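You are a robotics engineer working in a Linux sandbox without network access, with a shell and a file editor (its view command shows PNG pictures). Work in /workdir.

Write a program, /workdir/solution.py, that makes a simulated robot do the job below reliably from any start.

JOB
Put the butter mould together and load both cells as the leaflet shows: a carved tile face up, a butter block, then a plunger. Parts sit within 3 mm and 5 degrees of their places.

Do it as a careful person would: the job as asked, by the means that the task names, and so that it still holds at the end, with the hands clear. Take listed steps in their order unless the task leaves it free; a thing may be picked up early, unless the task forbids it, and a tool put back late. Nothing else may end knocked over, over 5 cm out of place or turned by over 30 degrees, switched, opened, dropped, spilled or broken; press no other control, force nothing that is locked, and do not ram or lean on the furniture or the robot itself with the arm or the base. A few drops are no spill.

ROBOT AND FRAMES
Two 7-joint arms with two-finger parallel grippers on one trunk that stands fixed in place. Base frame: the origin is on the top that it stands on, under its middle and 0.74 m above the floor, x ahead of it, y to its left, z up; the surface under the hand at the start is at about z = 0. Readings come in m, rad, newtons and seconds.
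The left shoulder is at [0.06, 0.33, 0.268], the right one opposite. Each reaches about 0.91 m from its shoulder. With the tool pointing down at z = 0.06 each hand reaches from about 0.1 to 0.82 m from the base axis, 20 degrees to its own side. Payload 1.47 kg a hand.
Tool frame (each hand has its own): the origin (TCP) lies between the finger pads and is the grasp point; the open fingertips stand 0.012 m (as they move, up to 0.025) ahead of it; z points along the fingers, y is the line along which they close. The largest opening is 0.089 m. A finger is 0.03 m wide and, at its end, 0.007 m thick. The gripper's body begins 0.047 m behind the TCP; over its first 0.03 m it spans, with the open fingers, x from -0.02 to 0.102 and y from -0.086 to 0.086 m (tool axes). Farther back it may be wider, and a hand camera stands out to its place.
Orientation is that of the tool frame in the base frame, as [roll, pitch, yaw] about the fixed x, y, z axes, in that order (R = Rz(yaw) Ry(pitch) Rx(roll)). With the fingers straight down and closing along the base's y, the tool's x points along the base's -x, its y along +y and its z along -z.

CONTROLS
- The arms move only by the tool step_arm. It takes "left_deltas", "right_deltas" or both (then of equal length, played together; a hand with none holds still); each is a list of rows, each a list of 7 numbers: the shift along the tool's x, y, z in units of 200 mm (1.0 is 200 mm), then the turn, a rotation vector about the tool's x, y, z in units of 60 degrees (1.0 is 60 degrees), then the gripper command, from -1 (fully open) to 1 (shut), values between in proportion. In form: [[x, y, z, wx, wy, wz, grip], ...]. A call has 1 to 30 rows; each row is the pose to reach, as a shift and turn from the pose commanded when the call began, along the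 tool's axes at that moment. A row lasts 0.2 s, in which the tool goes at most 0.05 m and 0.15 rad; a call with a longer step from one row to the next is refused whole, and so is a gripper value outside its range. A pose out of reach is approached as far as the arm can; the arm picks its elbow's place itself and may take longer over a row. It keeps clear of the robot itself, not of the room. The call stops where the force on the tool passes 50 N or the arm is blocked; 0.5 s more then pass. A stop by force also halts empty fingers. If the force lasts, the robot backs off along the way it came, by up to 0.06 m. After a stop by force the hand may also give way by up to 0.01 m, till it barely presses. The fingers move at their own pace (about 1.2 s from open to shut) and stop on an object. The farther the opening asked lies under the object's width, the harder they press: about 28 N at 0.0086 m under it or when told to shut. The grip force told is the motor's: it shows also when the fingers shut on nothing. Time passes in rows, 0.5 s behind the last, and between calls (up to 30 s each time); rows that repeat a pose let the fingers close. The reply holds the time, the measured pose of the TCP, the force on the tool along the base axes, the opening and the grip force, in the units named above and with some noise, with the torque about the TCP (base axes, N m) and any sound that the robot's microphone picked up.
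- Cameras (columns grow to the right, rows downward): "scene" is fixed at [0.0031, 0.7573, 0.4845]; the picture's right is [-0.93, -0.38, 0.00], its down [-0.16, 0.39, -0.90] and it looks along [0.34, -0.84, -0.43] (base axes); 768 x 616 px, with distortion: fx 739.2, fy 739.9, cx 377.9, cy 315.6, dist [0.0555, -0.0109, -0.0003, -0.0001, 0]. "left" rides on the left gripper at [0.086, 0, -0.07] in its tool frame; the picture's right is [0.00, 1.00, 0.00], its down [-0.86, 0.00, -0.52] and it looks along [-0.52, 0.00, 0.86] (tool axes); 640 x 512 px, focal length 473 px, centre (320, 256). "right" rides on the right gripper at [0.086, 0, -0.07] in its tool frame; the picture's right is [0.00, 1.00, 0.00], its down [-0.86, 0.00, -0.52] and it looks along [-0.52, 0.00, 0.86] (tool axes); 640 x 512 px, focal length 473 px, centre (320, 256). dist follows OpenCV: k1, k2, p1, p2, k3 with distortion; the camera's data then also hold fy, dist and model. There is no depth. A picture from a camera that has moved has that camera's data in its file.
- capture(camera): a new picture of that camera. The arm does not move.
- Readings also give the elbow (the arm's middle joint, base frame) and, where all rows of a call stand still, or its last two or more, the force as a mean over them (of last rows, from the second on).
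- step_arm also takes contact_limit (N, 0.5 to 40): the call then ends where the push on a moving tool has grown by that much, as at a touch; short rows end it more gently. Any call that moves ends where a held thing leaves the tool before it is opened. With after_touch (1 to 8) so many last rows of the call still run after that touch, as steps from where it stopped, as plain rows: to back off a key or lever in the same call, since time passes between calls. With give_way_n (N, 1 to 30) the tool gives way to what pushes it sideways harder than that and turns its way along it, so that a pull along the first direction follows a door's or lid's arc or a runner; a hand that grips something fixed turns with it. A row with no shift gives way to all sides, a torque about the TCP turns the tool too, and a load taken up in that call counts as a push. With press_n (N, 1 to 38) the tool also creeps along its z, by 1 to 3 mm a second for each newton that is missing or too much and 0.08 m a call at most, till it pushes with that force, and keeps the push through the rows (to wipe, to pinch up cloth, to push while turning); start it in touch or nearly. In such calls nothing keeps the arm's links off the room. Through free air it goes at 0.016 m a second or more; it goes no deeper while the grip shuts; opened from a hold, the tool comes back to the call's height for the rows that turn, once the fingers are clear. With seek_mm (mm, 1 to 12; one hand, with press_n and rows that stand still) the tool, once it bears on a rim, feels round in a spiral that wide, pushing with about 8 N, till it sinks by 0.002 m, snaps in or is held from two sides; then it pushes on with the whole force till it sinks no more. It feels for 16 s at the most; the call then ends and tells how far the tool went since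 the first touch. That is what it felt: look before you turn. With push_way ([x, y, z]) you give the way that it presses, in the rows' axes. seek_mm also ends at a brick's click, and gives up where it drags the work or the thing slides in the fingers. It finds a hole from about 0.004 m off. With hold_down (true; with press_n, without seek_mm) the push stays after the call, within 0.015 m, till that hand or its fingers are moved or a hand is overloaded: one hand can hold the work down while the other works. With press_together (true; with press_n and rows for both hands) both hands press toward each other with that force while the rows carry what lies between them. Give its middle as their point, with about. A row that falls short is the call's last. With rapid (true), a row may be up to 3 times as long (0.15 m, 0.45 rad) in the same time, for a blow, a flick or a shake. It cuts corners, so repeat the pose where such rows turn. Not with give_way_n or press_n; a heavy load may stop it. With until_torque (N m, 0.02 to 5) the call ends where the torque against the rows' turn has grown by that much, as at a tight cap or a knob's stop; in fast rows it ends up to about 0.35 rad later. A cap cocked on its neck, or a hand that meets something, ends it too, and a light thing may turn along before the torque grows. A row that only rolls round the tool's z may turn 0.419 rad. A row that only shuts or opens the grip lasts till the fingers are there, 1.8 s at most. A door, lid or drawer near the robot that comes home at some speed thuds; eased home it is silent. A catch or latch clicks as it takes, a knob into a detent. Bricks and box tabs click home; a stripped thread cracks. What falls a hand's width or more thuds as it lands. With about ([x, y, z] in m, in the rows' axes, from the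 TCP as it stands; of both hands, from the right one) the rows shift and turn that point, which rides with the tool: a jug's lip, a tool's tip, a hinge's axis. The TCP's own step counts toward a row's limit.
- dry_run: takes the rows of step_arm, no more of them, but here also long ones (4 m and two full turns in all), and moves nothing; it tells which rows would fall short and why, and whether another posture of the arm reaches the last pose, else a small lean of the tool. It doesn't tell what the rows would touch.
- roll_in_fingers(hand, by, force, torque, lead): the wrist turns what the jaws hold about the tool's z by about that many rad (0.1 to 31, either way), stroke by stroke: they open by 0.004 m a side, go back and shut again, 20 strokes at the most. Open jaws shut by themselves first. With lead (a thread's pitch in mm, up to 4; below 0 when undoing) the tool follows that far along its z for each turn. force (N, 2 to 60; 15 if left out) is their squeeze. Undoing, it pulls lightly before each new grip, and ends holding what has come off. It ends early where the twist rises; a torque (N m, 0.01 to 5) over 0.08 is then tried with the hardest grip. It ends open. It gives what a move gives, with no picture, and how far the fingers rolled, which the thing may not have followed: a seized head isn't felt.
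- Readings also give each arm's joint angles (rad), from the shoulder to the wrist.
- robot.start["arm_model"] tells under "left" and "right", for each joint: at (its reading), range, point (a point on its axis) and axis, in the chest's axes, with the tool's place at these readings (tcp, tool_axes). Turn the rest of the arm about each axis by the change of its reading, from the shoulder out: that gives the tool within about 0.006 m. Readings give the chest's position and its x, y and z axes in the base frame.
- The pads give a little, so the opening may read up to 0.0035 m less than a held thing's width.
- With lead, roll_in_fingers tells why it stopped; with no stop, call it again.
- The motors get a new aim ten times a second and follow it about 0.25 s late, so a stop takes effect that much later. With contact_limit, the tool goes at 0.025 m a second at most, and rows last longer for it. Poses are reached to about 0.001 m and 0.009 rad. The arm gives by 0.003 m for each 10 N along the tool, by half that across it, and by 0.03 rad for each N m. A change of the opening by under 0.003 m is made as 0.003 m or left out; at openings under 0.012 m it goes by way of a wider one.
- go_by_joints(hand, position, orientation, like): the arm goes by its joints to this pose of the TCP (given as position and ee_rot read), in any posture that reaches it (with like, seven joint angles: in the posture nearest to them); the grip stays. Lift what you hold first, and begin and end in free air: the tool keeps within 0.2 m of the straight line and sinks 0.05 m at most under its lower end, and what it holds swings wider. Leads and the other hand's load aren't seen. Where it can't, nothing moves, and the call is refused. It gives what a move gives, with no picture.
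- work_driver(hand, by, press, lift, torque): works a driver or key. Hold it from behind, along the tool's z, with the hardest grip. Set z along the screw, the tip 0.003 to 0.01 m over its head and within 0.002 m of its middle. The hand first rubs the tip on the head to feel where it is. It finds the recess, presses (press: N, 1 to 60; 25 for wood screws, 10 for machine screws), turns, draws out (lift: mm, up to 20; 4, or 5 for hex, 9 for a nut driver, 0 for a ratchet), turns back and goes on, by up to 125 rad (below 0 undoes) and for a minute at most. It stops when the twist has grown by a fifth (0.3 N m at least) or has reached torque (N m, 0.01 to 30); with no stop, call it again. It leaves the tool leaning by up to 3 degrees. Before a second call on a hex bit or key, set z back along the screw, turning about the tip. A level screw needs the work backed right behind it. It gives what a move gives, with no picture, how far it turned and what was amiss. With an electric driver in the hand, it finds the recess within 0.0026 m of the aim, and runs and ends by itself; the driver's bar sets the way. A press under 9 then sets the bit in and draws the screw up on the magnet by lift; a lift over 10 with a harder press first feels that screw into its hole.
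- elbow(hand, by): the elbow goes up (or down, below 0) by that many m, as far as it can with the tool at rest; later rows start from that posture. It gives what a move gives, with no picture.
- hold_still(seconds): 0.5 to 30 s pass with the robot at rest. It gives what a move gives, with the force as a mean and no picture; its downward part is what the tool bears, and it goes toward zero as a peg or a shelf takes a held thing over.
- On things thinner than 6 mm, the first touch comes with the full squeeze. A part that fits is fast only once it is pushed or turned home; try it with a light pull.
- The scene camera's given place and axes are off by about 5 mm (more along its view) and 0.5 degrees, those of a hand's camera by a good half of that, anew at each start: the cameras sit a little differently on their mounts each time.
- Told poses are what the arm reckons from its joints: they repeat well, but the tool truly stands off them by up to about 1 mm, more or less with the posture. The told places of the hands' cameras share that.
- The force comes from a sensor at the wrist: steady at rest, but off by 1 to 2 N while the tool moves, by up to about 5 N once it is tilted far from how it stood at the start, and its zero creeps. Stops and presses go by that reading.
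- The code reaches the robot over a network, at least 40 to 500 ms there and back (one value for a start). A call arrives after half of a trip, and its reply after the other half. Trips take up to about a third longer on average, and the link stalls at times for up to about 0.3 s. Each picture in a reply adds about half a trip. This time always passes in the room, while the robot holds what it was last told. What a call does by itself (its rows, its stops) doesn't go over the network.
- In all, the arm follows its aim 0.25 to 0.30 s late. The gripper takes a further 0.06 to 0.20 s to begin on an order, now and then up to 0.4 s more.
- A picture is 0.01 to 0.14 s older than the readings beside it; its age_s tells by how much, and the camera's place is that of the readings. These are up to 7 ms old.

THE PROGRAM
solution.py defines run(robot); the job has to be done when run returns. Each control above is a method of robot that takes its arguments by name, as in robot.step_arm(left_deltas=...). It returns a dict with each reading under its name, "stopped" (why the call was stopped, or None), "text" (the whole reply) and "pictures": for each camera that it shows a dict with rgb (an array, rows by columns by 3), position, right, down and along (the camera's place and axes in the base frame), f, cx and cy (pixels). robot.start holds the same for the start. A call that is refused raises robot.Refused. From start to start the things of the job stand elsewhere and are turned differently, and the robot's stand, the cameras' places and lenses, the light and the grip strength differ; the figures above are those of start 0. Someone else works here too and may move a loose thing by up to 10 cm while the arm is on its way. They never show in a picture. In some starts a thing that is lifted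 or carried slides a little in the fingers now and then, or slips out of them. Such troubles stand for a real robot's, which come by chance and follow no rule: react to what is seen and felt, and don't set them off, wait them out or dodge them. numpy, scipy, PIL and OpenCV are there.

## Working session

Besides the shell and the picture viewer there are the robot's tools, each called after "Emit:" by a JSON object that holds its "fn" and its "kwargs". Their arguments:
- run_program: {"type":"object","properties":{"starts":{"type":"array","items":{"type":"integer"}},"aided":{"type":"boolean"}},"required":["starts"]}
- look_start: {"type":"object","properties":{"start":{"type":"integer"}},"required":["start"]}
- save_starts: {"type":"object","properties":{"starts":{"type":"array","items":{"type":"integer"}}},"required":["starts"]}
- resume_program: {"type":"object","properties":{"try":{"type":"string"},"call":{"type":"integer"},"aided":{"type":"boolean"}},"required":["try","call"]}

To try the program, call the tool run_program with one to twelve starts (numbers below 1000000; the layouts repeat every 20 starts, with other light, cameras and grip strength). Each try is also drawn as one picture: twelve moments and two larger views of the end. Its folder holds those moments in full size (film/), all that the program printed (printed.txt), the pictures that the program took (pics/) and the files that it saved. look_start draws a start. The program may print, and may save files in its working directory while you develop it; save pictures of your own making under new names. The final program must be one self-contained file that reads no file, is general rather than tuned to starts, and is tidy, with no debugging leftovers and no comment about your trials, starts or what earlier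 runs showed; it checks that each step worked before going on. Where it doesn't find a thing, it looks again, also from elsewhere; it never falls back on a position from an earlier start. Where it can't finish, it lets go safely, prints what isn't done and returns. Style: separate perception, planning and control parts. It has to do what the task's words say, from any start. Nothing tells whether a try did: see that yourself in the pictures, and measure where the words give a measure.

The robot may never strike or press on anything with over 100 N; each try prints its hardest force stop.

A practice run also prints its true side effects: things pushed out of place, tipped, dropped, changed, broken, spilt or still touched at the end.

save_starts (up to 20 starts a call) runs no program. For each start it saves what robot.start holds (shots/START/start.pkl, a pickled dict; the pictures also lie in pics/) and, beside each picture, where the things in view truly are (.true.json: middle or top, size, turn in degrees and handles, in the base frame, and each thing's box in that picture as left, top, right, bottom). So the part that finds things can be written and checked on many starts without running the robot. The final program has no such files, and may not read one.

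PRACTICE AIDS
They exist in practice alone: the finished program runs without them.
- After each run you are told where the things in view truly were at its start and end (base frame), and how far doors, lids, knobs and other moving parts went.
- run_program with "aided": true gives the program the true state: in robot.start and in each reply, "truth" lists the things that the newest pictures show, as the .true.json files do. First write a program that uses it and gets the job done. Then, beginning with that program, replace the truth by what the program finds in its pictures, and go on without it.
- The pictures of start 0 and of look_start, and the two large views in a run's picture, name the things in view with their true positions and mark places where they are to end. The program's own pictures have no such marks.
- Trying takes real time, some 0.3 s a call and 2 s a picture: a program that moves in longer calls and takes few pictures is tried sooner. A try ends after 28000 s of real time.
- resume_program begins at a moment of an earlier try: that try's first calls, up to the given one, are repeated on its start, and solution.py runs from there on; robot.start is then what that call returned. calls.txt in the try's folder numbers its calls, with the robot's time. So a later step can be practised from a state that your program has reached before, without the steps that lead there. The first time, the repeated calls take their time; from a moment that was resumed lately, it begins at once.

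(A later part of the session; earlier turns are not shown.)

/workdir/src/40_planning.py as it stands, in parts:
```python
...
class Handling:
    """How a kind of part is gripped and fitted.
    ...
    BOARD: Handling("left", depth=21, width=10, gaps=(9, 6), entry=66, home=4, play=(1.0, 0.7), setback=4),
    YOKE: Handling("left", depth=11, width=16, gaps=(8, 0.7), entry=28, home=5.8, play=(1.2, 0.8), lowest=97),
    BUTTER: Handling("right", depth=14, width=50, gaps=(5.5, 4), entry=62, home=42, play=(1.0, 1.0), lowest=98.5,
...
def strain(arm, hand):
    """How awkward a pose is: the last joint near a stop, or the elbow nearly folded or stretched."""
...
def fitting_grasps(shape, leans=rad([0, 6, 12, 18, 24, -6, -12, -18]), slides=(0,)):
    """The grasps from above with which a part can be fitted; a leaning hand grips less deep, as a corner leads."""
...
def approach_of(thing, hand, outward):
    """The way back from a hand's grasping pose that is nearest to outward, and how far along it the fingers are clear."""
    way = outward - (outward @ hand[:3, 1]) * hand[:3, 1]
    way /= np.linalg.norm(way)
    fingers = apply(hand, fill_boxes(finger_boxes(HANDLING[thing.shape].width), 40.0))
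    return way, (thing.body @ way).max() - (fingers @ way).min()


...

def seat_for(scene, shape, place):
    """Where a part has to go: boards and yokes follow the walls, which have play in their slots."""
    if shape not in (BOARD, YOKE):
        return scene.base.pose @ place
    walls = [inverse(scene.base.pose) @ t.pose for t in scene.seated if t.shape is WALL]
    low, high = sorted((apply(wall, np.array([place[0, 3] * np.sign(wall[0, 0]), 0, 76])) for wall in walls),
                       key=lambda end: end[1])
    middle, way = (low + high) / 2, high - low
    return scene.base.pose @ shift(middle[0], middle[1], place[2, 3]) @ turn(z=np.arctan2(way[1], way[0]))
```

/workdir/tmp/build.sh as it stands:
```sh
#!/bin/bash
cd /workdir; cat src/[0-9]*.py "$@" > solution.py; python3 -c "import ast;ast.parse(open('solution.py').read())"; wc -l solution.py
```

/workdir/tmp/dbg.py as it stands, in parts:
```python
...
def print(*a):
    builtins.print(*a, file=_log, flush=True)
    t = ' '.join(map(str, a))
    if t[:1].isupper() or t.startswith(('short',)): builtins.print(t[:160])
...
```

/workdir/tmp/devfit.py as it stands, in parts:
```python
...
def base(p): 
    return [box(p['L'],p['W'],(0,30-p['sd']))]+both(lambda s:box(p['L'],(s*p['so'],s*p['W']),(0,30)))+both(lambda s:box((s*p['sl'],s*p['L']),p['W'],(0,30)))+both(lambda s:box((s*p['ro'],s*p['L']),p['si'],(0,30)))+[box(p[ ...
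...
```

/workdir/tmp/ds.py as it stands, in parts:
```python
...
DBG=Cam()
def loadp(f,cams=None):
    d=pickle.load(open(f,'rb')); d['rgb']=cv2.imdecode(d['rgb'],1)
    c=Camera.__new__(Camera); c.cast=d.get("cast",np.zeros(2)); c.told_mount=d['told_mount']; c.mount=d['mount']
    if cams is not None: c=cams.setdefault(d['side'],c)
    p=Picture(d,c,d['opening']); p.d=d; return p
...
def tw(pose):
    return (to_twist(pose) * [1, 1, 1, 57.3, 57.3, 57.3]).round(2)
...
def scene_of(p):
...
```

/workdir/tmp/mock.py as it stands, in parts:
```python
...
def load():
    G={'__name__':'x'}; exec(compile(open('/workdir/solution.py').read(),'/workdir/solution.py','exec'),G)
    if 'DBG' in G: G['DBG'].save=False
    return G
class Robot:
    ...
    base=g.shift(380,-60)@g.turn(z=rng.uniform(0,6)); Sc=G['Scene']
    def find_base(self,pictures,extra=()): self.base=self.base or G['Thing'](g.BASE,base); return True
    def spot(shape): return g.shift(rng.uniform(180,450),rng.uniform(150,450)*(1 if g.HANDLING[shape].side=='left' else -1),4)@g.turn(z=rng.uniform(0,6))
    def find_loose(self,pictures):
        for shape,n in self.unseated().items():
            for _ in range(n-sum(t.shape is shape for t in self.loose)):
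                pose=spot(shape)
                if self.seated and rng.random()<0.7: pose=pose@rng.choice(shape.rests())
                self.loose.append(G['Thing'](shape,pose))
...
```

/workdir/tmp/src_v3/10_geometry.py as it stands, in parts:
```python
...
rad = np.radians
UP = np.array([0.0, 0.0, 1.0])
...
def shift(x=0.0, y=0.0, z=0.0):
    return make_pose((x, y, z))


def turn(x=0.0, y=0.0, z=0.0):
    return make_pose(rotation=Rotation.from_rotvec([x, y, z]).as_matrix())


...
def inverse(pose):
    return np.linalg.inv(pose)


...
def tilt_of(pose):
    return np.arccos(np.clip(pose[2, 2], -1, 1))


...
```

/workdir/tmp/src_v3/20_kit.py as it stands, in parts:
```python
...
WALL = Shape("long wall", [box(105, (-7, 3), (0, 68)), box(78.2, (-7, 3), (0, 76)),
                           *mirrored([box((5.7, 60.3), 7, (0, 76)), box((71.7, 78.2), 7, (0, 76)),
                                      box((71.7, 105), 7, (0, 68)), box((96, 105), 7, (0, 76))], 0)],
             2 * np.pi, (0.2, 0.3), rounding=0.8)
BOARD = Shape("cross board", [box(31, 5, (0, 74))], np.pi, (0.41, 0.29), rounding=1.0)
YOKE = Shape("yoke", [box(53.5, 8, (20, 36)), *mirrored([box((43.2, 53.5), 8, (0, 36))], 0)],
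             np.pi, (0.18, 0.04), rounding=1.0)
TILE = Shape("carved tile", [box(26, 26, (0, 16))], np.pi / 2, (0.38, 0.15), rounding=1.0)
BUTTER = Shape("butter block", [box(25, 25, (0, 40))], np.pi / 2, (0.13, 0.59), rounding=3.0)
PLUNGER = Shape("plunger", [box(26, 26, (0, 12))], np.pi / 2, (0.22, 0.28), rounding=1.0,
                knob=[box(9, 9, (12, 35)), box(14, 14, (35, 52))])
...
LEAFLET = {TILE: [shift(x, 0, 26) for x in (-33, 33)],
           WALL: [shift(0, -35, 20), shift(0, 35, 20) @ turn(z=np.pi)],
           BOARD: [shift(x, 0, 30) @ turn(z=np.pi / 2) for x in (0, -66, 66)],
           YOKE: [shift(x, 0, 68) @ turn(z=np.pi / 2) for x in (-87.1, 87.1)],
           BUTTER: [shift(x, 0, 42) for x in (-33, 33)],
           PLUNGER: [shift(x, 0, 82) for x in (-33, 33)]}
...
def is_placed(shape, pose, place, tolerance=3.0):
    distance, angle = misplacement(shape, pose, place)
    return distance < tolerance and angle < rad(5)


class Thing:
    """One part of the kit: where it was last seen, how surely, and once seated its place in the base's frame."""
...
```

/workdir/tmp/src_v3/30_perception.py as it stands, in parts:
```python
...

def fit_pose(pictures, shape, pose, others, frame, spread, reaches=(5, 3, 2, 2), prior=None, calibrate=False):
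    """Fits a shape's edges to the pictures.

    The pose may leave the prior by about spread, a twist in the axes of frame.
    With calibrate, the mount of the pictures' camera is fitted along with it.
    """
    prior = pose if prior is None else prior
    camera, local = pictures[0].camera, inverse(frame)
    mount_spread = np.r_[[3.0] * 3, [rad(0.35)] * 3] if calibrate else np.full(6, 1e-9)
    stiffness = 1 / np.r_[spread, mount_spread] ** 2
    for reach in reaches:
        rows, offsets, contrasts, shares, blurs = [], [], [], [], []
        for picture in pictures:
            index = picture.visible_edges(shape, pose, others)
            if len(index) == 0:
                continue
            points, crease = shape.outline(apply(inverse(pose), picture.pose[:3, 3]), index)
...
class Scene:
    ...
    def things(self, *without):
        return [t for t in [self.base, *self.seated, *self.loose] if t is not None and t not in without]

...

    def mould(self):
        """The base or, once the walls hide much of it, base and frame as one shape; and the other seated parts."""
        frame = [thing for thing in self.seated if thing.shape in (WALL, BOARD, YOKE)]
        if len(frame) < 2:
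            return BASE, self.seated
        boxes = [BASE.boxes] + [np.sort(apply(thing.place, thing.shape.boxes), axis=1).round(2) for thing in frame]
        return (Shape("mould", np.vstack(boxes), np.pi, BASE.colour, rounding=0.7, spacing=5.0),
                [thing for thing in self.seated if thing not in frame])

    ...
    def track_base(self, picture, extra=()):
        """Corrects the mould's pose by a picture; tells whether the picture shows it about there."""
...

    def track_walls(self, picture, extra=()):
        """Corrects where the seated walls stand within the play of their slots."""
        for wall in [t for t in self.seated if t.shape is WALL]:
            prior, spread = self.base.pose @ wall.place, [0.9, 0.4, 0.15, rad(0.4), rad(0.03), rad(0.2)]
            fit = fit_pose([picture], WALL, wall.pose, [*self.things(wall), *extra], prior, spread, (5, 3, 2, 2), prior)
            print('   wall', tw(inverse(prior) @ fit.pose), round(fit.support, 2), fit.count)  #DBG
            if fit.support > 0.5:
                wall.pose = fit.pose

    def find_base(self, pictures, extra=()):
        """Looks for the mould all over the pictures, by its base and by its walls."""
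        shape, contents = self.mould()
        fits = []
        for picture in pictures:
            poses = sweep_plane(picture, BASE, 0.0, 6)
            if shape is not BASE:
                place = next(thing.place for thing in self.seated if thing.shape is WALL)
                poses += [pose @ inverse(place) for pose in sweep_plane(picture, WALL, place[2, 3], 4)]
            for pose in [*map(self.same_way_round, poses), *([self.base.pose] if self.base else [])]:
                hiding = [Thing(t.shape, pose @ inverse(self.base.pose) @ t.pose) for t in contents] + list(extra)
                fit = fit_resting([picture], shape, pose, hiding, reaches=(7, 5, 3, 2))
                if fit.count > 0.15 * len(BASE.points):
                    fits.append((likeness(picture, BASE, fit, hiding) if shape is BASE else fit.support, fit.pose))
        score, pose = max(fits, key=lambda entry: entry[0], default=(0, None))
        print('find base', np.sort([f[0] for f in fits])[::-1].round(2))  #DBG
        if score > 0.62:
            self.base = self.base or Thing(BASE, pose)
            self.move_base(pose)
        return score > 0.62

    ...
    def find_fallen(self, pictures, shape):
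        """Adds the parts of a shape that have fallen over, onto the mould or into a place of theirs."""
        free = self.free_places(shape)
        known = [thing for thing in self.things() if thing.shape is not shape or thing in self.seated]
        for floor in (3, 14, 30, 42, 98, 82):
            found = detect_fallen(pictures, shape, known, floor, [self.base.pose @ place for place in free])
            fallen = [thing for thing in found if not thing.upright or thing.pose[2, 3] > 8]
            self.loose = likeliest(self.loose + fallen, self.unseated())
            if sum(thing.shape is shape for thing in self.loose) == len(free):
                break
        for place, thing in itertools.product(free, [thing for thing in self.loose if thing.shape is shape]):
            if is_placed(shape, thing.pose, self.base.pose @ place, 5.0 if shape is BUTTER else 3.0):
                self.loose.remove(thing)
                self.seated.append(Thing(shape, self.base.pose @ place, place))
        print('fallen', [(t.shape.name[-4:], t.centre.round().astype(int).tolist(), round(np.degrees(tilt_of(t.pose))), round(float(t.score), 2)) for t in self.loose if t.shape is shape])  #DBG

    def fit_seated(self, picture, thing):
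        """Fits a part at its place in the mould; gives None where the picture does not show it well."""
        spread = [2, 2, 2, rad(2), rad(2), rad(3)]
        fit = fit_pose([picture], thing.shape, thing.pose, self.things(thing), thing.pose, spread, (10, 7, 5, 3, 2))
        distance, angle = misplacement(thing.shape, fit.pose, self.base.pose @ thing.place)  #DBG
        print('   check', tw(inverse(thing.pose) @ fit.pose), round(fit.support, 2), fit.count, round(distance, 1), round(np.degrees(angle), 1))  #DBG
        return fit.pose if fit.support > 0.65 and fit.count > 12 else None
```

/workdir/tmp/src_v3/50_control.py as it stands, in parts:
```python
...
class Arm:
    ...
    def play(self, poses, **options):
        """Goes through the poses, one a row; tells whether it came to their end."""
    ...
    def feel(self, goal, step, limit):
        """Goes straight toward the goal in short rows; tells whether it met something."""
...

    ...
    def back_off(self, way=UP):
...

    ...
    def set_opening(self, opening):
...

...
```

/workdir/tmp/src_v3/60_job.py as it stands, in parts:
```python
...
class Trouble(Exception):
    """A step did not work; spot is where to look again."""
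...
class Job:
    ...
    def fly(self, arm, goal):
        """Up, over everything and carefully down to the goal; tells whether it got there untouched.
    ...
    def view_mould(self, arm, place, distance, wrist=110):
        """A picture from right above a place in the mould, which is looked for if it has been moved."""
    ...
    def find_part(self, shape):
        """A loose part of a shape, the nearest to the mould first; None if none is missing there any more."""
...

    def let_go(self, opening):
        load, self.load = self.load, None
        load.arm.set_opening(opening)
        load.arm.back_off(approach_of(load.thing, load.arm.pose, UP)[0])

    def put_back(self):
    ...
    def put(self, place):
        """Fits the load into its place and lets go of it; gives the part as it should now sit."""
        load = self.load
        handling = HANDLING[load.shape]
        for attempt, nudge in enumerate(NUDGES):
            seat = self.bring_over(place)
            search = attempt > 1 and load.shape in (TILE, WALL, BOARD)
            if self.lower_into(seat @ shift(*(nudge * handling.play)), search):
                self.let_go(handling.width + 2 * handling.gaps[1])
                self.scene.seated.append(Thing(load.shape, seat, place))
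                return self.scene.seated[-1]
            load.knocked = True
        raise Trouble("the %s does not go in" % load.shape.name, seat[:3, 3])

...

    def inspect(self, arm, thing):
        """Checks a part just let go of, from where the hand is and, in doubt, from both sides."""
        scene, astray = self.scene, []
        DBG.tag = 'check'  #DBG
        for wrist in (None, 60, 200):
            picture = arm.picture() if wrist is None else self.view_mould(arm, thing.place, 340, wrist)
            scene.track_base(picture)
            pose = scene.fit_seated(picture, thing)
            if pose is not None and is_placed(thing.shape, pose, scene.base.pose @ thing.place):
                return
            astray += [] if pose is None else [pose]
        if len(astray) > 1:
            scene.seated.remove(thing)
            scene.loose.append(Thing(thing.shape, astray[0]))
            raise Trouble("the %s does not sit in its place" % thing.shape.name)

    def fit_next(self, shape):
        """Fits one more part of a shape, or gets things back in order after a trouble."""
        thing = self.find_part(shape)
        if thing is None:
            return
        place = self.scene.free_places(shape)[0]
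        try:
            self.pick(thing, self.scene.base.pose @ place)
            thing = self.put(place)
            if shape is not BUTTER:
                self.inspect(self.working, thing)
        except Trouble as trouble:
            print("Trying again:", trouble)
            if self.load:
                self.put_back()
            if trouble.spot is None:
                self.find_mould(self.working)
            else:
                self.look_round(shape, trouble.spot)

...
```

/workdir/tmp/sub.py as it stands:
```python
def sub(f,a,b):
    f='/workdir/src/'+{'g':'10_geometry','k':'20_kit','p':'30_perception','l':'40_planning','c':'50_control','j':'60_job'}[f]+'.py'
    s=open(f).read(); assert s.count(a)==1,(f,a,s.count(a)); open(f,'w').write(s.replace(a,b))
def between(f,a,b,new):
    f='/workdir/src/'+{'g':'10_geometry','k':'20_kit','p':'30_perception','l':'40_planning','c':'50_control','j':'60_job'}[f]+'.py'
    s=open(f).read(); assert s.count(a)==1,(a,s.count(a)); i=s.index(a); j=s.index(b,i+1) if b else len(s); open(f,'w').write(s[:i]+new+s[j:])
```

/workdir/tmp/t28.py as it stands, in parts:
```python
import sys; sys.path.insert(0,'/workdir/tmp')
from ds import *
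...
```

```bash
cd /workdir; cp -r src tmp/src_v4; cat > tmp/e1.py <<'E'
import sys; sys.path.insert(0,'/workdir/tmp')
from sub import *
between('p','    def track_walls(self','    def find_base(self','''    def track_walls(self, picture, extra=()):
        """Corrects where the seated walls stand within the play of their slots, in which they may also lean."""
        for wall in self.walls():
            prior, others = self.base.pose @ wall.place, [*self.things(wall), *extra]
            spread, reaches = [0.9, 0.4, 0.15, rad(0.4), rad(0.03), rad(0.2)], (5, 3, 2, 2)
            fit = fit_pose([picture], WALL, wall.pose, others, prior, spread, reaches, prior)
            if fit.support < 0.7:
                spread[3] = rad(1)
                starts = [prior @ turn(x=roll) for roll in rad([0, 2.5, 5, -2.5, -5])]
                best = max((fit_pose([picture], WALL, start, others, prior, spread, reaches) for start in starts),
                           key=lambda each: each.support)
                fit = best if best.support > fit.support + 0.25 else fit
            print('   wall', tw(inverse(prior) @ fit.pose), round(fit.support, 2), fit.count)  #DBG
            if fit.support > 0.5:
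                wall.pose = fit.pose

''')
sub('p','''    def mould(self):
''','''    def walls(self):
        return [thing for thing in self.seated if thing.shape is WALL]

    def leaning_walls(self):
        return [wall for wall in self.walls() if tilt_of(wall.pose) > rad(2)]

    def mould(self):
''')
sub('p','''                place = next(thing.place for thing in self.seated if thing.shape is WALL)
''','''                place = self.walls()[0].place
''')
sub('p','(3, 14, 30, 42, 98, 82)','(3, 14, 30, 42, 72, 98, 82)')
sub('l','''    walls = [inverse(scene.base.pose) @ t.pose for t in scene.seated if t.shape is WALL]
''','''    walls = [inverse(scene.base.pose) @ wall.pose for wall in scene.walls()]
''')
sub('l','''def seat_for(scene''','''def choose_pinch(arm, seat):
    """The hand's pose with its fingers on either side of a seated wall's top, one of them in a cell."""
    grasps = fitting_grasps(WALL, leans=rad([0, 6, 12, 18, -6, -12, -18]), slides=(-33, 33))
    options = [(shift(z=14) @ seat @ grasp.pose, grasp.cost) for grasp in grasps]
    return min(options, key=lambda option: strain(arm, option[0]) + option[1])[0]


def seat_for(scene''')
sub('l','''YOKE: Handling("left", depth=11, width=16, gaps=(8, 0.7), entry=28, home=5.8, play=(1.2, 0.8), lowest=97),''',
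'''YOKE: Handling("left", depth=10.5, width=16, gaps=(8, 1.7), entry=28, home=5.5, play=(1.2, 0.8), lowest=94.5),''')
sub('j','''            search = attempt > 1 and load.shape in (TILE, WALL, BOARD)
''','''            if attempt and self.scene.leaning_walls():
                break
            search = attempt > 1 and load.shape not in (BUTTER, PLUNGER)
''')
sub('j','''                self.let_go(handling.width + 2 * handling.gaps[1])
                self.scene''','''                off_the_board = self.scene.base.pose[:3, 0] * 0.6 * np.sign(place[0, 3]) * (load.shape is YOKE)
                self.let_go(handling.width + 2 * handling.gaps[1], off_the_board)
                self.scene''')
sub('j','''    def let_go(self, opening):
        load, self.load = self.load, None
        load.arm.set_opening(opening)
        load.arm.back_off(approach_of(load.thing, load.arm.pose, UP)[0])
''','''    def let_go(self, opening, aside=(0, 0, 0)):
        load, self.load = self.load, None
        load.arm.set_opening(opening)
        print('   let go', round(load.arm.opening, 1), load.arm.force)  #DBG
        if any(aside):
            load.arm.play([shift(*aside) @ load.arm.aim])
            print('   aside', load.arm.force)  #DBG
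        load.arm.back_off(approach_of(load.thing, load.arm.pose, UP)[0])
''')
between('j','    def inspect(self','    def fit_next(self','''    def straighten_walls(self, arm):
        """A wall that has been pushed can stay wedged at a lean; a pinch at its top stands it upright again."""
        for _ in range(4):
            if self.scene.leaning_walls():
                self.scene.track_walls(self.view_mould(arm, np.eye(4), 340))
            for wall in self.scene.leaning_walls():
                hand = choose_pinch(arm, self.scene.base.pose @ wall.place)
                print('Straightening', np.degrees(tilt_of(wall.pose)).round(1))  #DBG
                arm.opening_asked = 38
                if self.fly(arm, shift(z=25) @ hand) and not arm.feel(hand, 3, 4):
                    arm.set_opening(12)
                    arm.set_opening(30)
                arm.back_off()

    def inspect(self, arm, thing):
        """Checks a part just let go of, from where the hand is and, in doubt, from both sides."""
        scene, astray = self.scene, []
        DBG.tag = 'check'  #DBG
        for wrist in (None, 60, 200):
            picture = arm.picture() if wrist is None else self.view_mould(arm, thing.place, 340, wrist)
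            if scene.track_base(picture) and thing.shape is BOARD:
                scene.track_walls(picture)
            pose = scene.fit_seated(picture, thing)
            if pose is not None and is_placed(thing.shape, pose, scene.base.pose @ thing.place):
                return
            astray += [] if pose is None else [pose]
        scene.seated.remove(thing)
        if len(astray) < 2:
            raise Trouble("the %s does not show in its place" % thing.shape.name, thing.centre)
        scene.loose.append(Thing(thing.shape, astray[0]))
        raise Trouble("the %s does not sit in its place" % thing.shape.name)

''')
sub('j','''        thing = self.find_part(shape)
        if thing is None:
            return
''','''        self.straighten_walls(self.working)
        thing = self.find_part(shape)
        if thing is None:
            return
''')
E
python3 tmp/e1.py; cat > tmp/t29.py <<'E'
import sys; sys.path.insert(0,'/workdir/tmp')
from ds import *
cams={}
ps=[loadp(f'/workdir/runs/032_start223/p{n:03d}.pkl',cams) for n in (59,60)]; s=scene_of(ps[-1])
s.seated=[t for t in s.seated if t.shape is not YOKE]
t0=time.time(); s.find_loose(ps); s.find_fallen(ps,YOKE); print(time.time()-t0)
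for t in s.loose:
    if t.shape is YOKE: print(tw(inverse(s.base.pose)@t.pose),t.score)
E
python3 tmp/t29.py; cat tmp/resume.py; cat tmp/mock.py
```

```text
loose [('nger', [423, -482, 2], 0.8), ('nger', [313, -494, 2], 0.8), ('yoke', [294, 305, 4], 0.8), ('lock', [303, -399, 1], 0.8), ('lock', [413, -387, 1], 0.8)]
   fallen? 3 2 [239. -89.  34.] 13 0.65 0.63 112
   fallen? 14 2 [ 247. -114.   38.] 4 0.66 0.66 123
   fallen? 14 8 [232. -96.  37.] 28 0.63 0.62 121
   fallen? 14 23 [271. -39.  45.] 4 0.71 0.71 92
fallen [('yoke', [294, 305, 22], 0, 0.8), ('yoke', [271, -39, 45], 4, 0.71)]
9.058824062347412
[ 69.25 378.96   3.24   0.01   0.   -11.37] 0.8
[-48.72  54.47  26.5   -0.68   4.24   0.71] 0.706867333185409

import glob
def run(robot):
    robot.start['pictures'] = {s: robot.capture(camera=s)['pictures'][s] for s in ('left', 'right')}
    job = Job(robot)
    files = sorted(glob.glob('/workdir/runs/%s/p*.pkl' % RESUME[0]))[:RESUME[1]]
    for f in files:
        d = pickle.load(open(f, 'rb')); job.arms[d['side']].camera.mount = d['mount']; job.arms[d['side']].camera.cast = d.get('cast', np.zeros(2))
    SH = {s.name: s for s in [BASE, *LEAFLET]}; s = job.scene
    for n, pose, seated in d['things']:
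        t = Thing(SH[n], make_pose(pose[:3, 3], Rotation.from_matrix(pose[:3, :3]).as_matrix()))
        if n == 'base': s.base = t
        elif seated:
            t.place = min(LEAFLET[t.shape], key=lambda pl: np.linalg.norm((s.base.pose @ pl)[:3, 3] - pose[:3, 3])); s.seated.append(t)
        else: s.loose.append(t)
    job.working = job.arms[d['side']]
    job.working.opening_asked = job.working.opening
    job.survey = lambda: None
    try:
        globals().get('prepare', lambda job: None)(job)
        job.assemble(); print('Done')
    except Trouble as trouble:
        print('Not done', trouble)
    job.withdraw()
"""Smoke test: runs solution.py on an ideal robot, first with blank pictures, then with stubbed perception and random troubles."""
import os,sys,pickle,copy,numpy as np,builtins,collections
os.makedirs('/tmp/mock',exist_ok=True); os.chdir('/tmp/mock')
S=pickle.load(open('/workdir/shots/0/start.pkl','rb'))
def load():
    G={'__name__':'x'}; exec(compile(open('/workdir/solution.py').read(),'/workdir/solution.py','exec'),G)
    if 'DBG' in G: G['DBG'].save=False
    return G
class Robot:
    class Refused(Exception): pass
    def __init__(s,G,rng,p):
        s.G=G; s.start=S; s.r={k:copy.copy(v) for k,v in S.items()}; s.rng=rng; s.p=p
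        s.pose={d:G['make_pose'](1000*np.array(S[d+'_position']),G['Rotation'].from_euler('xyz',S[d+'_ee_rot']).as_matrix()) for d in('left','right')}
        s.mount={d:G['inverse'](s.pose[d])@G['camera_pose'](S['pictures'][d]) for d in s.pose}
    def out(s,stop=None):
        for d,P in s.pose.items():
            assert np.isfinite(P).all()
            s.r[d+'_position']=(P[:3,3]/1000).tolist(); s.r[d+'_ee_rot']=s.G['Rotation'].from_matrix(P[:3,:3]).as_euler('xyz').tolist()
        s.r['stopped']=stop; return dict(s.r)
    def step_arm(s,left_deltas=None,right_deltas=None,**o):
        import json; json.dumps([left_deltas,right_deltas,o]); stop=None
        for d,rows in(('left',left_deltas),('right',right_deltas)):
            if rows:
                assert 1<=len(rows)<=30
                if s.rng.random()<s.p*(3 if 'contact_limit' in o else 0.2): rows=rows[:1]; stop='stopped'
                t=np.array(rows[-1]); s.pose[d]=s.pose[d]@s.G['from_twist'](np.r_[t[:3]*200,t[3:6]*np.pi/3]); s.r[d+'_grip_width']=(1-t[6])/2*.0887
        return s.out(stop)
    def go_by_joints(s,hand,position,orientation,like=None):
        import json; json.dumps([position,orientation,like])
        if s.rng.random()<0.4: raise s.Refused('no way')
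        s.pose[hand]=s.G['make_pose'](1000*np.array(position),s.G['Rotation'].from_euler('xyz',orientation).as_matrix()); s.r[hand+'_joint angles']=like; return s.out()
    def capture(s,camera):
        C=s.pose[camera]@s.mount[camera]; d=dict(S['pictures'][camera]); d.update(position=C[:3,3]/1000,right=C[:3,0],down=C[:3,1],along=C[:3,2],rgb=np.full((512,640,3),100,np.uint8))
        return dict(s.out(),pictures={camera:d})
G=load(); G['run'](Robot(G,np.random.default_rng(0),0))
for seed in range(int(sys.argv[1]) if len(sys.argv)>1 else 6):
    G=load(); g=type('g',(),{k:staticmethod(v) if callable(v) else v for k,v in G.items() if not k.startswith('__')}); rng=np.random.default_rng(seed); p=0.04*(seed>0)
    base=g.shift(380,-60)@g.turn(z=rng.uniform(0,6)); Sc=G['Scene']
    def find_base(self,pictures,extra=()): self.base=self.base or G['Thing'](g.BASE,base); return True
    def spot(shape): return g.shift(rng.uniform(180,450),rng.uniform(150,450)*(1 if g.HANDLING[shape].side=='left' else -1),4)@g.turn(z=rng.uniform(0,6))
    def find_loose(self,pictures):
        for shape,n in self.unseated().items():
            for _ in range(n-sum(t.shape is shape for t in self.loose)):
                pose=spot(shape)
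                if self.seated and rng.random()<0.7: pose=pose@rng.choice(shape.rests())
                self.loose.append(G['Thing'](shape,pose))
    Sc.find_base=find_base; Sc.find_loose=find_loose; Sc.find_fallen=lambda *a:None; Sc.track_base=lambda *a:rng.random()>p; Sc.track_walls=lambda *a:None
    Sc.fit_seated=lambda self,pic,t: t.pose if rng.random()>3*p else g.shift(9)@t.pose
    G['calibrate']=lambda pictures:base; G['shows_carving']=lambda *a:rng.random()>3*p; G['locate_butter']=lambda pic,seat:seat@g.shift(rng.uniform(0,2.5))
    G['fit_pose']=lambda pics,shape,pose,*a,**k:G['Fit'](pose,float(rng.random()>p),1,99); G['fit_held']=lambda pic,shape,in_hand,*a:G['Fit'](in_hand,1,1,99)
    G['Load'].held=property(lambda self:rng.random()>p)
    seen=collections.Counter(); bp=builtins.print; builtins.print=lambda *a,**k: bp(*a,**k) if k else seen.update([' '.join(map(str,a))[:48]])
    try: G['run'](Robot(G,rng,p))
    finally: builtins.print=bp
    print(seed,sum(seen.values()),[k for k in seen if k.startswith(('Not','The'))],flush=True)
```

```bash
cd /workdir; python3 - <<'E'
import sys; sys.path.insert(0,'/workdir/tmp')
from sub import *
sub('p','''            if sum(thing.shape is shape for thing in self.loose) == len(free):
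''','''            if sum(thing.shape is shape and thing.score >= 0.8 for thing in self.loose) == len(free):
''')
E
cat tmp/fake.py tmp/f.py; cat tmp/r.py; grep -n "" runs/032_start229/calls.txt | sed -n 1,5p; python3 - <<'E'
import pickle
for r,ns in (('229',(44,45,46)),('223',(52,53,54,60))):
    for n in ns:
        d=pickle.load(open(f'/workdir/runs/032_start{r}/p{n:03d}.pkl','rb')); print(r,n,d['tag'],d['clock'],[(a,s) for a,_,s in d['things'] if s])
E
```

```text
_rng = None
_todo = {}
_bring = Job.bring_over
def _fake_bring(self, place):
    global _rng
    load = self.load
    if _rng is None:
        _rng = np.random.default_rng(int(np.asarray(load.arm.robot.start['pictures']['left']['rgb']).sum()) + SEED)
        for s in _rng.permutation(len(FAKE))[:NFAKE]:
            _todo[FAKE[s]] = [int(_rng.integers(len(LEAFLET[FAKE[s]]))), float(_rng.choice(FRACTIONS))]
    entry = _todo.get(load.shape)
    if entry and len(LEAFLET[load.shape]) - len(self.scene.free_places(load.shape)) >= entry[0]:
        del _todo[load.shape]
        arm = load.arm
        seat = min(seatings(load.shape, place, load.in_hand), key=lambda pose: strain(arm, self.scene.base.pose @ pose @ inverse(load.in_hand)))
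        goal = shift(z=HANDLING[load.shape].entry + 12) @ self.scene.base.pose @ seat @ inverse(load.in_hand)
        height = max(thing.body[:, 2].max() for thing in self.scene.things()) + load.hang + 15
        f = entry[1]
        arm.rise_to(height + min(f, 0) * (height - arm.aim[2, 3]), 20)
        if f > 0:
            above = shift(z=max(0, height - goal[2, 3])) @ goal
            poses = arm.line(above, None, arm.wrist_for(above))
            arm.play(poses[:max(1, int(round(f * len(poses))))])
        print('FAKE drop', load.shape.name, f, load.thing.centre.round(), 'picture', DBG.n, arm.reading['clock'])
        asked = arm.opening_asked
        arm.set_opening(load.grasp.width + 8); arm.set_opening(asked)
        self.check_load()
    return _bring(self, place)
Job.bring_over = _fake_bring
if FLIP:
    _carv = shows_carving; _first = [True]
    def shows_carving(picture, pose):
        r = _carv(picture, pose)
        return False if _first and _first.pop() else r
FAKE=[TILE,WALL,BOARD,YOKE,BUTTER,PLUNGER]; NFAKE=3; FRACTIONS=[-0.6,-0.3,0,0,0.3,0.6,0.85,1.0]; FLIP=False; SEED=1
RESUME=("019_start119",42)
def prepare(job):
    job.look_round(BOARD, np.array([299., 151., 85.]))

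1:1 4.2 s step_arm
2:2 4.2 s capture
3:3 6.1 s step_arm
4:4 6.1 s capture
5:5 8.1 s step_arm
229 44 over 298.3 [('carved tile', True), ('carved tile', True), ('long wall', True), ('long wall', True), ('cross board', True), ('cross board', True)]
229 45 check 314.1 [('carved tile', True), ('carved tile', True), ('long wall', True), ('long wall', True), ('cross board', True), ('cross board', True), ('cross board', True)]
229 46 hover 323.6 [('carved tile', True), ('carved tile', True), ('long wall', True), ('long wall', True), ('cross board', True), ('cross board', True), ('cross board', True)]
223 52 over 444.8 [('carved tile', True), ('carved tile', True), ('long wall', True), ('long wall', True), ('cross board', True), ('cross board', True)]
223 53 check 462.4 [('carved tile', True), ('carved tile', True), ('long wall', True), ('long wall', True), ('cross board', True), ('cross board', True), ('cross board', True)]
223 54 hover 469.1 [('carved tile', True), ('carved tile', True), ('long wall', True), ('long wall', True), ('cross board', True), ('cross board', True), ('cross board', True)]
223 60 view 516.7 [('carved tile', True), ('carved tile', True), ('long wall', True), ('long wall', True), ('cross board', True), ('cross board', True), ('cross board', True), ('yoke', True)]
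```

```bash
cd /workdir; grep -n capture runs/032_start229/calls.txt | sed -n 43,47p; grep -n capture runs/032_start223/calls.txt | sed -n 52,55p; grep -B12 -m1 '^yoke' runs/032_start229/log.txt | cut -c1-200
```

```text
184:184 285.8 s capture
191:191 298.4 s capture
200:200 314.1 s capture
204:204 323.7 s capture
207:207 326.8 s capture
253:253 445.1 s capture
259:259 462.6 s capture
262:262 469.4 s capture
265:265 473.1 s capture
   hover [-0.46 -0.25  1.12 -0.    0.    0.1 ] [0.93] 70
   down [-0.84  0.04 -0.05  0.   -0.   -0.01] [0.98] 68
   shut 9.9 22.4 [ 0.5  0.2 -0.2] [ 1.23 -0.3   0.05 -0.38  0.12 -0.18] [0.005, -0.6, -0.009, 2.991, 0.04, 1.061, 0.086]
   held tight [ 0.29 -0.26  1.24  0.01 -0.03 -0.07] 0.96 0.89 48 *
   base [-0.54  0.24 -0.47 -0.    0.    0.13] 0.84 240
   wall [ 0.09 -0.17 -0.01  0.11 -0.    0.05] 0.93 123
   wall [ 0.06 -0.03  0.01  0.01  0.    0.01] 0.98 90
   settled 1 0.7
   stopped: stopped in row 8 (left hand): the force on the tool changed by as much as was asked; the comman [315.6  98.6 109.8] [ 3.6 -1.  -0.6] 9.9
   down to [-1.71  0.35 -0.28  0.1   0.65  0.12] [ 3.6 -1.  -0.6] [0.0, -0.19, 0.06]
   base [-0.06 -0.51 -0.09  0.    0.   -0.06] 0.73 274
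   check [ 0.72  0.01  0.75  0.06  1.02 -0.11] 0.97 39 1.5 1.0
yoke left at 314.1 picture 45 cost 1.8 lean 18 wrist 169 r 171 width 16 True
```

```bash
cd /workdir; sed -i "s|    robot.start\['pictures'\] = |    global RESUME\n    if isinstance(RESUME, dict): RESUME = RESUME[min(RESUME, key=lambda c: abs(c - robot.start['clock']))]\n    robot.start['pictures'] = |" tmp/resume.py
cat > tmp/r.py <<'E'
RESUME={314:("032_start229",45),462:("032_start223",53)}
def prepare(job):
    LEAFLET[BUTTER]=[]; LEAFLET[PLUNGER]=[]
    p=job.working.picture(); job.scene.track_base(p); job.scene.track_walls(p)
E
tmp/build.sh tmp/dbg.py; python3 tmp/mock.py 3; tmp/build.sh tmp/dbg.py tmp/resume.py tmp/r.py
```

```text
1838 solution.py
Not done: the mould's base is not to be found. Not fitted: 2 x carved tile, 2 x long wall, 3 x cross board, 2 x yoke, 2 x butter block, 2 x plunger.
pictures 18 real 4
0 2 ['The mould is put together and both cells are loa']
1 17 ['The mould is put together and both cells are loa']
2 21 ['The mould is put together and both cells are loa']
1868 solution.py
```

Emit:
{"fn": "resume_program", "kwargs": {"try": "032_start229", "call": 200}}

```text
start 229: the program ran to its end; ended at 423 s after 68 calls; force stops 0; side effects: none; picture: runs/033_start229/film.png
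truly, at the start (base frame, m): mould base middle [0.322, 0.031, 0.015], turned 91.0 degrees; long mould wall middle [0.366, 0.347, 0.042], turned -84.0 degrees; long mould wall middle [0.316, 0.342, 0.042], turned 96.0 degrees; cross board middle [0.223, 0.321, 0.041], turned -84.0 degrees; cross board middle [0.228, 0.272, 0.041], turned -84.0 degrees; cross board middle [0.234, 0.222, 0.041], turned -84.0 degrees; mould yoke middle [0.218, 0.436, 0.022], turned -84.0 degrees; mould yoke middle [0.224, 0.382, 0.022], turned -84.0 degrees; carved tile middle [0.365, -0.185, 0.012], turned -86.0 degrees; butter block middle [0.365, -0.28, 0.024], turned -93.0 degrees; butter plunger middle [0.365, -0.375, 0.03], turned -90.0 degrees; carved tile middle [0.259, -0.225, 0.012], turned -97.0 degrees; butter block middle [0.155, -0.247, 0.02], turned -173.0 degrees; butter plunger middle [0.255, -0.375, 0.03], turned -85.0 degrees; mould leaflet middle [0.581, 0.136, 0.133], turned -90.0 degrees; wall tray middle [0.281, 0.338, 0.006], turned -84.0 degrees
truly, at the end (base frame, m): mould base middle [0.322, 0.031, 0.015], turned 91.0 degrees; long mould wall middle [0.287, 0.03, 0.058], turned -89.0 degrees; long mould wall middle [0.357, 0.031, 0.058], turned 92.0 degrees; cross board middle [0.32, 0.097, 0.067], turned 91.0 degrees; cross board middle [0.323, -0.035, 0.067], turned 91.0 degrees; cross board middle [0.322, 0.031, 0.067], turned 91.0 degrees; mould yoke middle [0.319, 0.118, 0.086], turned 91.0 degrees; mould yoke middle [0.324, -0.057, 0.086], turned 91.0 degrees; carved tile middle [0.322, -0.002, 0.034], turned -88.0 degrees; butter block middle [0.365, -0.28, 0.024], turned -93.0 degrees; butter plunger middle [0.365, -0.375, 0.03], turned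 -90.0 degrees; carved tile middle [0.322, 0.064, 0.034], turned -89.0 degrees; butter block middle [0.155, -0.247, 0.02], turned -173.0 degrees; butter plunger middle [0.255, -0.375, 0.03], turned -85.0 degrees; yellow t-shirt middle [0.26, 0.652, 0.022], its own corners (two of the hem, then the upper outer ends) [[0.283, 0.601, 0.003], [0.254, 0.656, 0.002], [0.322, 0.684, 0.001], [0.145, 0.608, 0.002]], the middle of its top edge [0.225, 0.697, 0.002], 22% lying open; wall tray middle [0.281, 0.338, 0.006], turned -84.0 degrees
Straightening 3.6
Done
```

Emit:
{"fn": "resume_program", "kwargs": {"try": "032_start223", "call": 259}}

```text
start 223: the program ran to its end; ended at 542 s after 47 calls; force stops 0; side effects: none; picture: runs/034_start223/film.png
truly, at the start (base frame, m): mould base middle [0.33, -0.08, 0.015], turned -164.0 degrees; long mould wall middle [0.44, 0.211, 0.042], turned -86.0 degrees; long mould wall middle [0.39, 0.207, 0.042], turned 94.0 degrees; cross board middle [0.296, 0.19, 0.041], turned -86.0 degrees; cross board middle [0.3, 0.14, 0.041], turned -86.0 degrees; cross board middle [0.304, 0.09, 0.041], turned -86.0 degrees; mould yoke middle [0.295, 0.305, 0.022], turned -86.0 degrees; mould yoke middle [0.3, 0.25, 0.022], turned -86.0 degrees; carved tile middle [0.401, -0.292, 0.012], turned -80.0 degrees; butter block middle [0.411, -0.387, 0.024], turned -87.0 degrees; butter plunger middle [0.421, -0.481, 0.03], turned -84.0 degrees; carved tile middle [0.292, -0.304, 0.012], turned -89.0 degrees; butter block middle [0.302, -0.399, 0.024], turned -80.0 degrees; butter plunger middle [0.312, -0.493, 0.03], turned -79.0 degrees; print tray middle [0.356, -0.393, 0.006], turned -84.0 degrees; wall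 tray middle [0.355, 0.205, 0.006], turned -86.0 degrees
truly, at the end (base frame, m): mould base middle [0.331, -0.08, 0.015], turned -164.0 degrees; long mould wall middle [0.32, -0.046, 0.058], turned -164.0 degrees; long mould wall middle [0.34, -0.114, 0.058], turned 16.0 degrees; cross board middle [0.394, -0.063, 0.067], turned -164.0 degrees; cross board middle [0.267, -0.097, 0.067], turned 16.0 degrees; cross board middle [0.33, -0.079, 0.067], turned 16.0 degrees; mould yoke middle [0.414, -0.056, 0.086], turned -164.0 degrees; mould yoke middle [0.247, -0.104, 0.086], turned -164.0 degrees; carved tile middle [0.299, -0.088, 0.034], turned -165.0 degrees; butter block middle [0.411, -0.387, 0.024], turned -87.0 degrees; butter plunger middle [0.421, -0.481, 0.03], turned -84.0 degrees; carved tile middle [0.363, -0.071, 0.034], turned -74.0 degrees; butter block middle [0.302, -0.399, 0.024], turned -80.0 degrees; butter plunger middle [0.312, -0.493, 0.03], turned -79.0 degrees; print tray middle [0.356, -0.393, 0.006], turned -84.0 degrees; wall tray middle [0.355, 0.205, 0.006], turned -86.0 degrees
Done
```

```bash
cd /workdir; cut -c1-190 runs/033_start229/log.txt; echo; cut -c1-190 runs/034_start223/log.txt
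```

```text
   base [-0.19 -0.66 -0.35  0.01  0.   -0.05] 0.74 274
   wall [-0.01  0.02  0.05  0.   -0.    0.05] 0.98 119
   wall [ 0.08 -0.03  0.01  5.62  0.    0.02] 0.98 94
   base [ 0.4   0.21 -0.03 -0.    0.    0.12] 0.68 569
   wall [-0.03 -0.05 -0.07 -0.16 -0.    0.03] 0.96 182
   wall [-0.06 -2.72  0.1   3.56 -0.    0.07] 0.68 239
Straightening 3.6
   base [ 0.38 -0.27 -0.32  0.    0.    0.01] 0.91 572
   wall [-0.13  0.07  0.   -0.17 -0.    0.08] 0.97 183
   wall [ 0.02  0.3   0.02 -0.09  0.    0.03] 0.97 183
yoke left at 336.0 picture 3 cost 1.8 lean 18 wrist 169 r 171 width 16 True
   hover [-1.21 -0.98 -0.79  0.    0.    0.1 ] [0.96] 72
   down [-0.17  0.25  0.06 -0.    0.    0.02] [0.94] 72
   shut 15.9 21.5 [ 0.6  0.2 -0.2] [-0.25  0.42  0.31 -0.04  0.01  0.17] [-0.178, -0.431, -0.091, 2.985, -0.105, 0.901, -0.07]
   held tight [ 0.58  0.1   3.37  0.    0.09 -0.09] 0.82 0.78 51 *
   base [-0.43 -0.88  1.02  0.01 -0.   -0.03] 0.86 217
   wall [-0.08  0.14 -0.02 -0.12 -0.    0.01] 0.98 68
   wall [ 0.09  0.04 -0.02 -0.09  0.    0.02] 0.98 59
   settled 0 0.78
   down to [ 0.25  0.15 -0.54 -0.2  -0.01 -0.  ] [ 1.3 -0.2 -0.4] [0.02, 0.06, 0.01]
   let go 19.1 [ 0.7 -0.1 -0.2]
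   aside [ 0.6 -0.2 -0.1]
   base [-0.23  0.64  0.15 -0.01 -0.01 -0.11] 0.89 320
   check [-0.48  0.24 -1.03  0.13  0.64 -0.02] 1.0 77 1.1 0.7
yoke left at 374.1 picture 7 cost 1.4 lean 12 wrist 153 r 190 width 16 True
   hover [-1.23 -0.92 -0.03  0.    0.   -0.04] [1.0] 72
   down [-0.28 -0.09  0.15 -0.    0.   -0.02] [0.96] 72
   shut 15.9 19.9 [ 0.5  0.2 -0.2] [ 0.23  0.06  0.7   0.02 -0.08 -0.07] [-0.349, -0.492, -0.206, 3.028, -0.253, 0.808, -0.218]
   held tight [ 0.65  0.13  4.28 -0.    0.12 -0.08] 0.78 0.75 52 *
   base [-0.07  0.19 -0.88 -0.    0.01  0.05] 0.87 225
   wall [-0.03 -0.11 -0.01  0.02 -0.   -0.05] 0.96 56
   wall [ 0.06 -0.02  0.   -0.03 -0.   -0.01] 1.0 61
   settled 2 0.81
   down to [ 0.12 -0.01 -1.18  0.03 -0.35 -0.14] [ 0.9 -0.2 -0.5] [0.02, 0.06, 0.01]
   let go 19.1 [ 0.6  0.  -0.4]
   aside [ 0.5  0.  -0.4]
   base [-1.44 -0.19 -0.14 -0.   -0.    0.09] 0.83 367
   check [ 0.78 -0.48  0.04  0.02  0.74 -0.57] 0.92 77 1.0 0.9
   base [ 0.5   0.24  0.72 -0.   -0.01  0.13] 0.9 651
   check [-0.79  0.82 -0.16 -0.12 -0.23  0.01] 0.83 36 1.2 0.3
   check [-0.35 -0.31  3.38  0.39 -0.74 -0.2 ] 1.0 40 3.4 0.9
   check [-0.28 -0.13 -0.84 -0.2  -0.09  0.14] 0.99 115 0.9 0.2
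   check [ 0.06  0.28 -0.76  0.08  0.16 -0.14] 0.97 120 0.8 0.2
   check [ 0.19 -0.02  0.12  0.06  0.21 -0.02] 1.0 34 0.3 0.3
   check [ 0.4  -0.41  0.78  0.16  0.19 -0.14] 0.97 38 1.1 0.3
   check [ 0.25 -0.   -0.78  0.15  0.08 -0.15] 0.97 38 0.8 0.2
   check [ 0.29  0.9  -0.02  0.65 -0.11 -0.09] 1.0 89 0.8 0.7
   check [ 0.68 -0.61  0.15 -0.74 -0.02 -0.59] 1.0 90 0.7 0.9
Done

   base [-1.45  0.66  0.18 -0.01 -0.    0.29] 0.75 348
   wall [-0.01 -0.29 -0.01  0.32  0.   -0.13] 1.0 92
   wall [ 0.1  -0.06  0.03 -0.04  0.   -0.01] 0.96 96
yoke left at 462.6 picture 1 cost 0.6 lean 0 wrist 203 r 253 width 16 True
   hover [-1.38 -0.1   0.57  0.    0.    0.11] [0.96] 74
   down [ 0.62  0.09 -0.31 -0.    0.   -0.01] [1.0] 71
   shut 16.1 26.0 [-0.3 -0.1 -0.1] [-0.54  0.29  0.22  0.09  0.12 -0.2 ] [0.096, -0.401, 0.3, 3.004, 0.223, 0.534, 0.269]
   held tight [-0.55  0.96 -2.52 -0.01 -0.    0.3 ] 0.76 0.83 54 *
   base [ 0.38  0.44  0.64 -0.   -0.   -0.09] 0.78 250
   wall [-0.08 -0.19  0.02  0.36 -0.    0.06] 0.98 61
   wall [-0.18 -0.05  0.01  0.01  0.    0.04] 1.0 39
   settled 0 0.63
   down to [ 0.51  0.64  4.27 -0.1  -0.17  0.12] [-1.1  0.4  2.3] [0.05, -0.14, 0.0]
   let go 18.7 [-2.6  0.1  2.9]
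   aside [-1.7  0.6  2.9]
   base [-0.4  -0.04  0.08  0.01  0.    0.22] 0.74 387
   check [-0.53  1.18 -0.31  0.62  0.62  0.34] 0.93 77 1.1 0.9
yoke left at 497.6 picture 5 cost 0.9 lean 6 wrist 191 r 236 width 16 True
   hover [-0.3  -1.35  0.73  0.    0.    0.19] [0.97] 74
   down [-0.06 -0.29  0.14  0.    0.    0.04] [0.96] 74
   shut 16.1 24.9 [-0.4 -0.2  0.3] [ 0.39 -0.23  0.01 -0.11 -0.07 -0.19] [-0.028, -0.374, 0.147, 2.958, 0.124, 0.661, 0.091]
   held tight [-0.33  1.26 -0.72  0.01  0.07 -0.19] 0.61 0.73 59 *
   base [-0.06 -0.72 -0.44 -0.01 -0.   -0.22] 0.71 223
   wall [ 0.06 -0.21  0.01  0.29  0.   -0.14] 0.98 61
   wall [ 0.14 -0.04  0.03  0.02  0.    0.03] 0.93 65
   settled 0 0.31
   down to [ 0.04  0.39  1.76  0.05  0.04 -0.06] [-0.3 -0.1 -0.3] [0.01, -0.05, 0.0]
   let go 19.1 [-0.4  0.  -0.1]
   aside [-1.7 -0.3  0. ]
   base [-1.29 -0.68 -0.05  0.   -0.    0.43] 0.83 363
   check [-0.7   0.43 -0.31  0.2   1.05 -0.27] 1.0 77 0.4 1.1
   base [ 1.77  1.81  0.41 -0.01 -0.01 -0.31] 0.88 684
   check [ 0.34  1.18  1.31 -0.3   0.03 -0.63] 1.0 36 1.8 0.7
   check [ 0.15 -0.62  0.96  0.23 -0.   -0.  ] 0.99 36 1.2 0.2
   check [-0.34 -0.01 -0.53 -0.27 -0.08  0.11] 0.95 122 0.7 0.1
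   check [ 0.48 -0.36 -0.1  -0.08  0.07 -0.06] 0.95 121 0.8 0.1
   check [ 0.06 -0.1   1.95 -0.07 -0.02 -0.16] 1.0 36 1.9 0.1
   check [ 0.45 -0.29  0.68  0.04  0.31 -0.08] 0.97 38 1.0 0.3
   check [ 0.59 -0.17  0.76  0.15  0.19 -0.15] 0.97 38 1.1 0.2
   check [-0.28 -0.08  0.21 -0.85 -0.18  0.59] 1.0 89 0.3 0.9
   check [-0.47  0.78 -0.39  0.61 -0.67 -0.08] 1.0 90 0.8 0.9
Done
```

```bash
cd /workdir; python3 - <<'E'
import sys; sys.path.insert(0,'/workdir/tmp')
from sub import *
sub('p','''            fit = fit_pose([picture], WALL, wall.pose, others, prior, spread, reaches, prior)
''','''            fit = fit_pose([picture], WALL, prior, others, prior, spread, reaches)
''')
sub('p','rad([0, 2.5, 5, -2.5, -5])','rad([2.5, 5, -2.5, -5])')
between('p','def fit_pose(','    """Fits a shape\'s edges','def fit_pose(pictures, shape, pose, others, frame, spread, reaches, calibrate=False):\n')
sub('p','''    The pose may leave the prior by about spread, a twist in the axes of frame.
''','''    The pose may change by about spread, a twist in the axes of frame; reaches are the search widths of the rounds.
''')
sub('p','''    prior = pose if prior is None else prior
    camera, local = pictures[0].camera, inverse(frame)
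''','''    prior, camera, local = pose, pictures[0].camera, inverse(frame)
''')
E
grep -n "prior=\|, prior)" src/*.py; grep -n "fit_resting(\|fit_lying(\|fitter(" src/*.py | grep -v reaches
echo 'FAKE=[TILE,WALL,BOARD,YOKE,BUTTER,PLUNGER]; NFAKE=2; FRACTIONS=[-0.6,-0.3,0,0,0.3,0.6,0.85,1.0]; FLIP=False; SEED=5' > tmp/f.py
tmp/build.sh tmp/dbg.py; python3 tmp/mock.py 3; tmp/build.sh tmp/dbg.py tmp/f.py tmp/fake.py
```

```text
src/30_perception.py:171:def fit_resting(pictures, shape, pose, others, play=8.0, **options):
src/30_perception.py:326:def fit_lying(pictures, shape, pose, others, play=8.0, **options):
1837 solution.py
Not done: the mould's base is not to be found. Not fitted: 2 x carved tile, 2 x long wall, 3 x cross board, 2 x yoke, 2 x butter block, 2 x plunger.
pictures 18 real 4
0 2 ['The mould is put together and both cells are loa']
1 17 ['The mould is put together and both cells are loa']
2 21 ['The mould is put together and both cells are loa']
1873 solution.py
```

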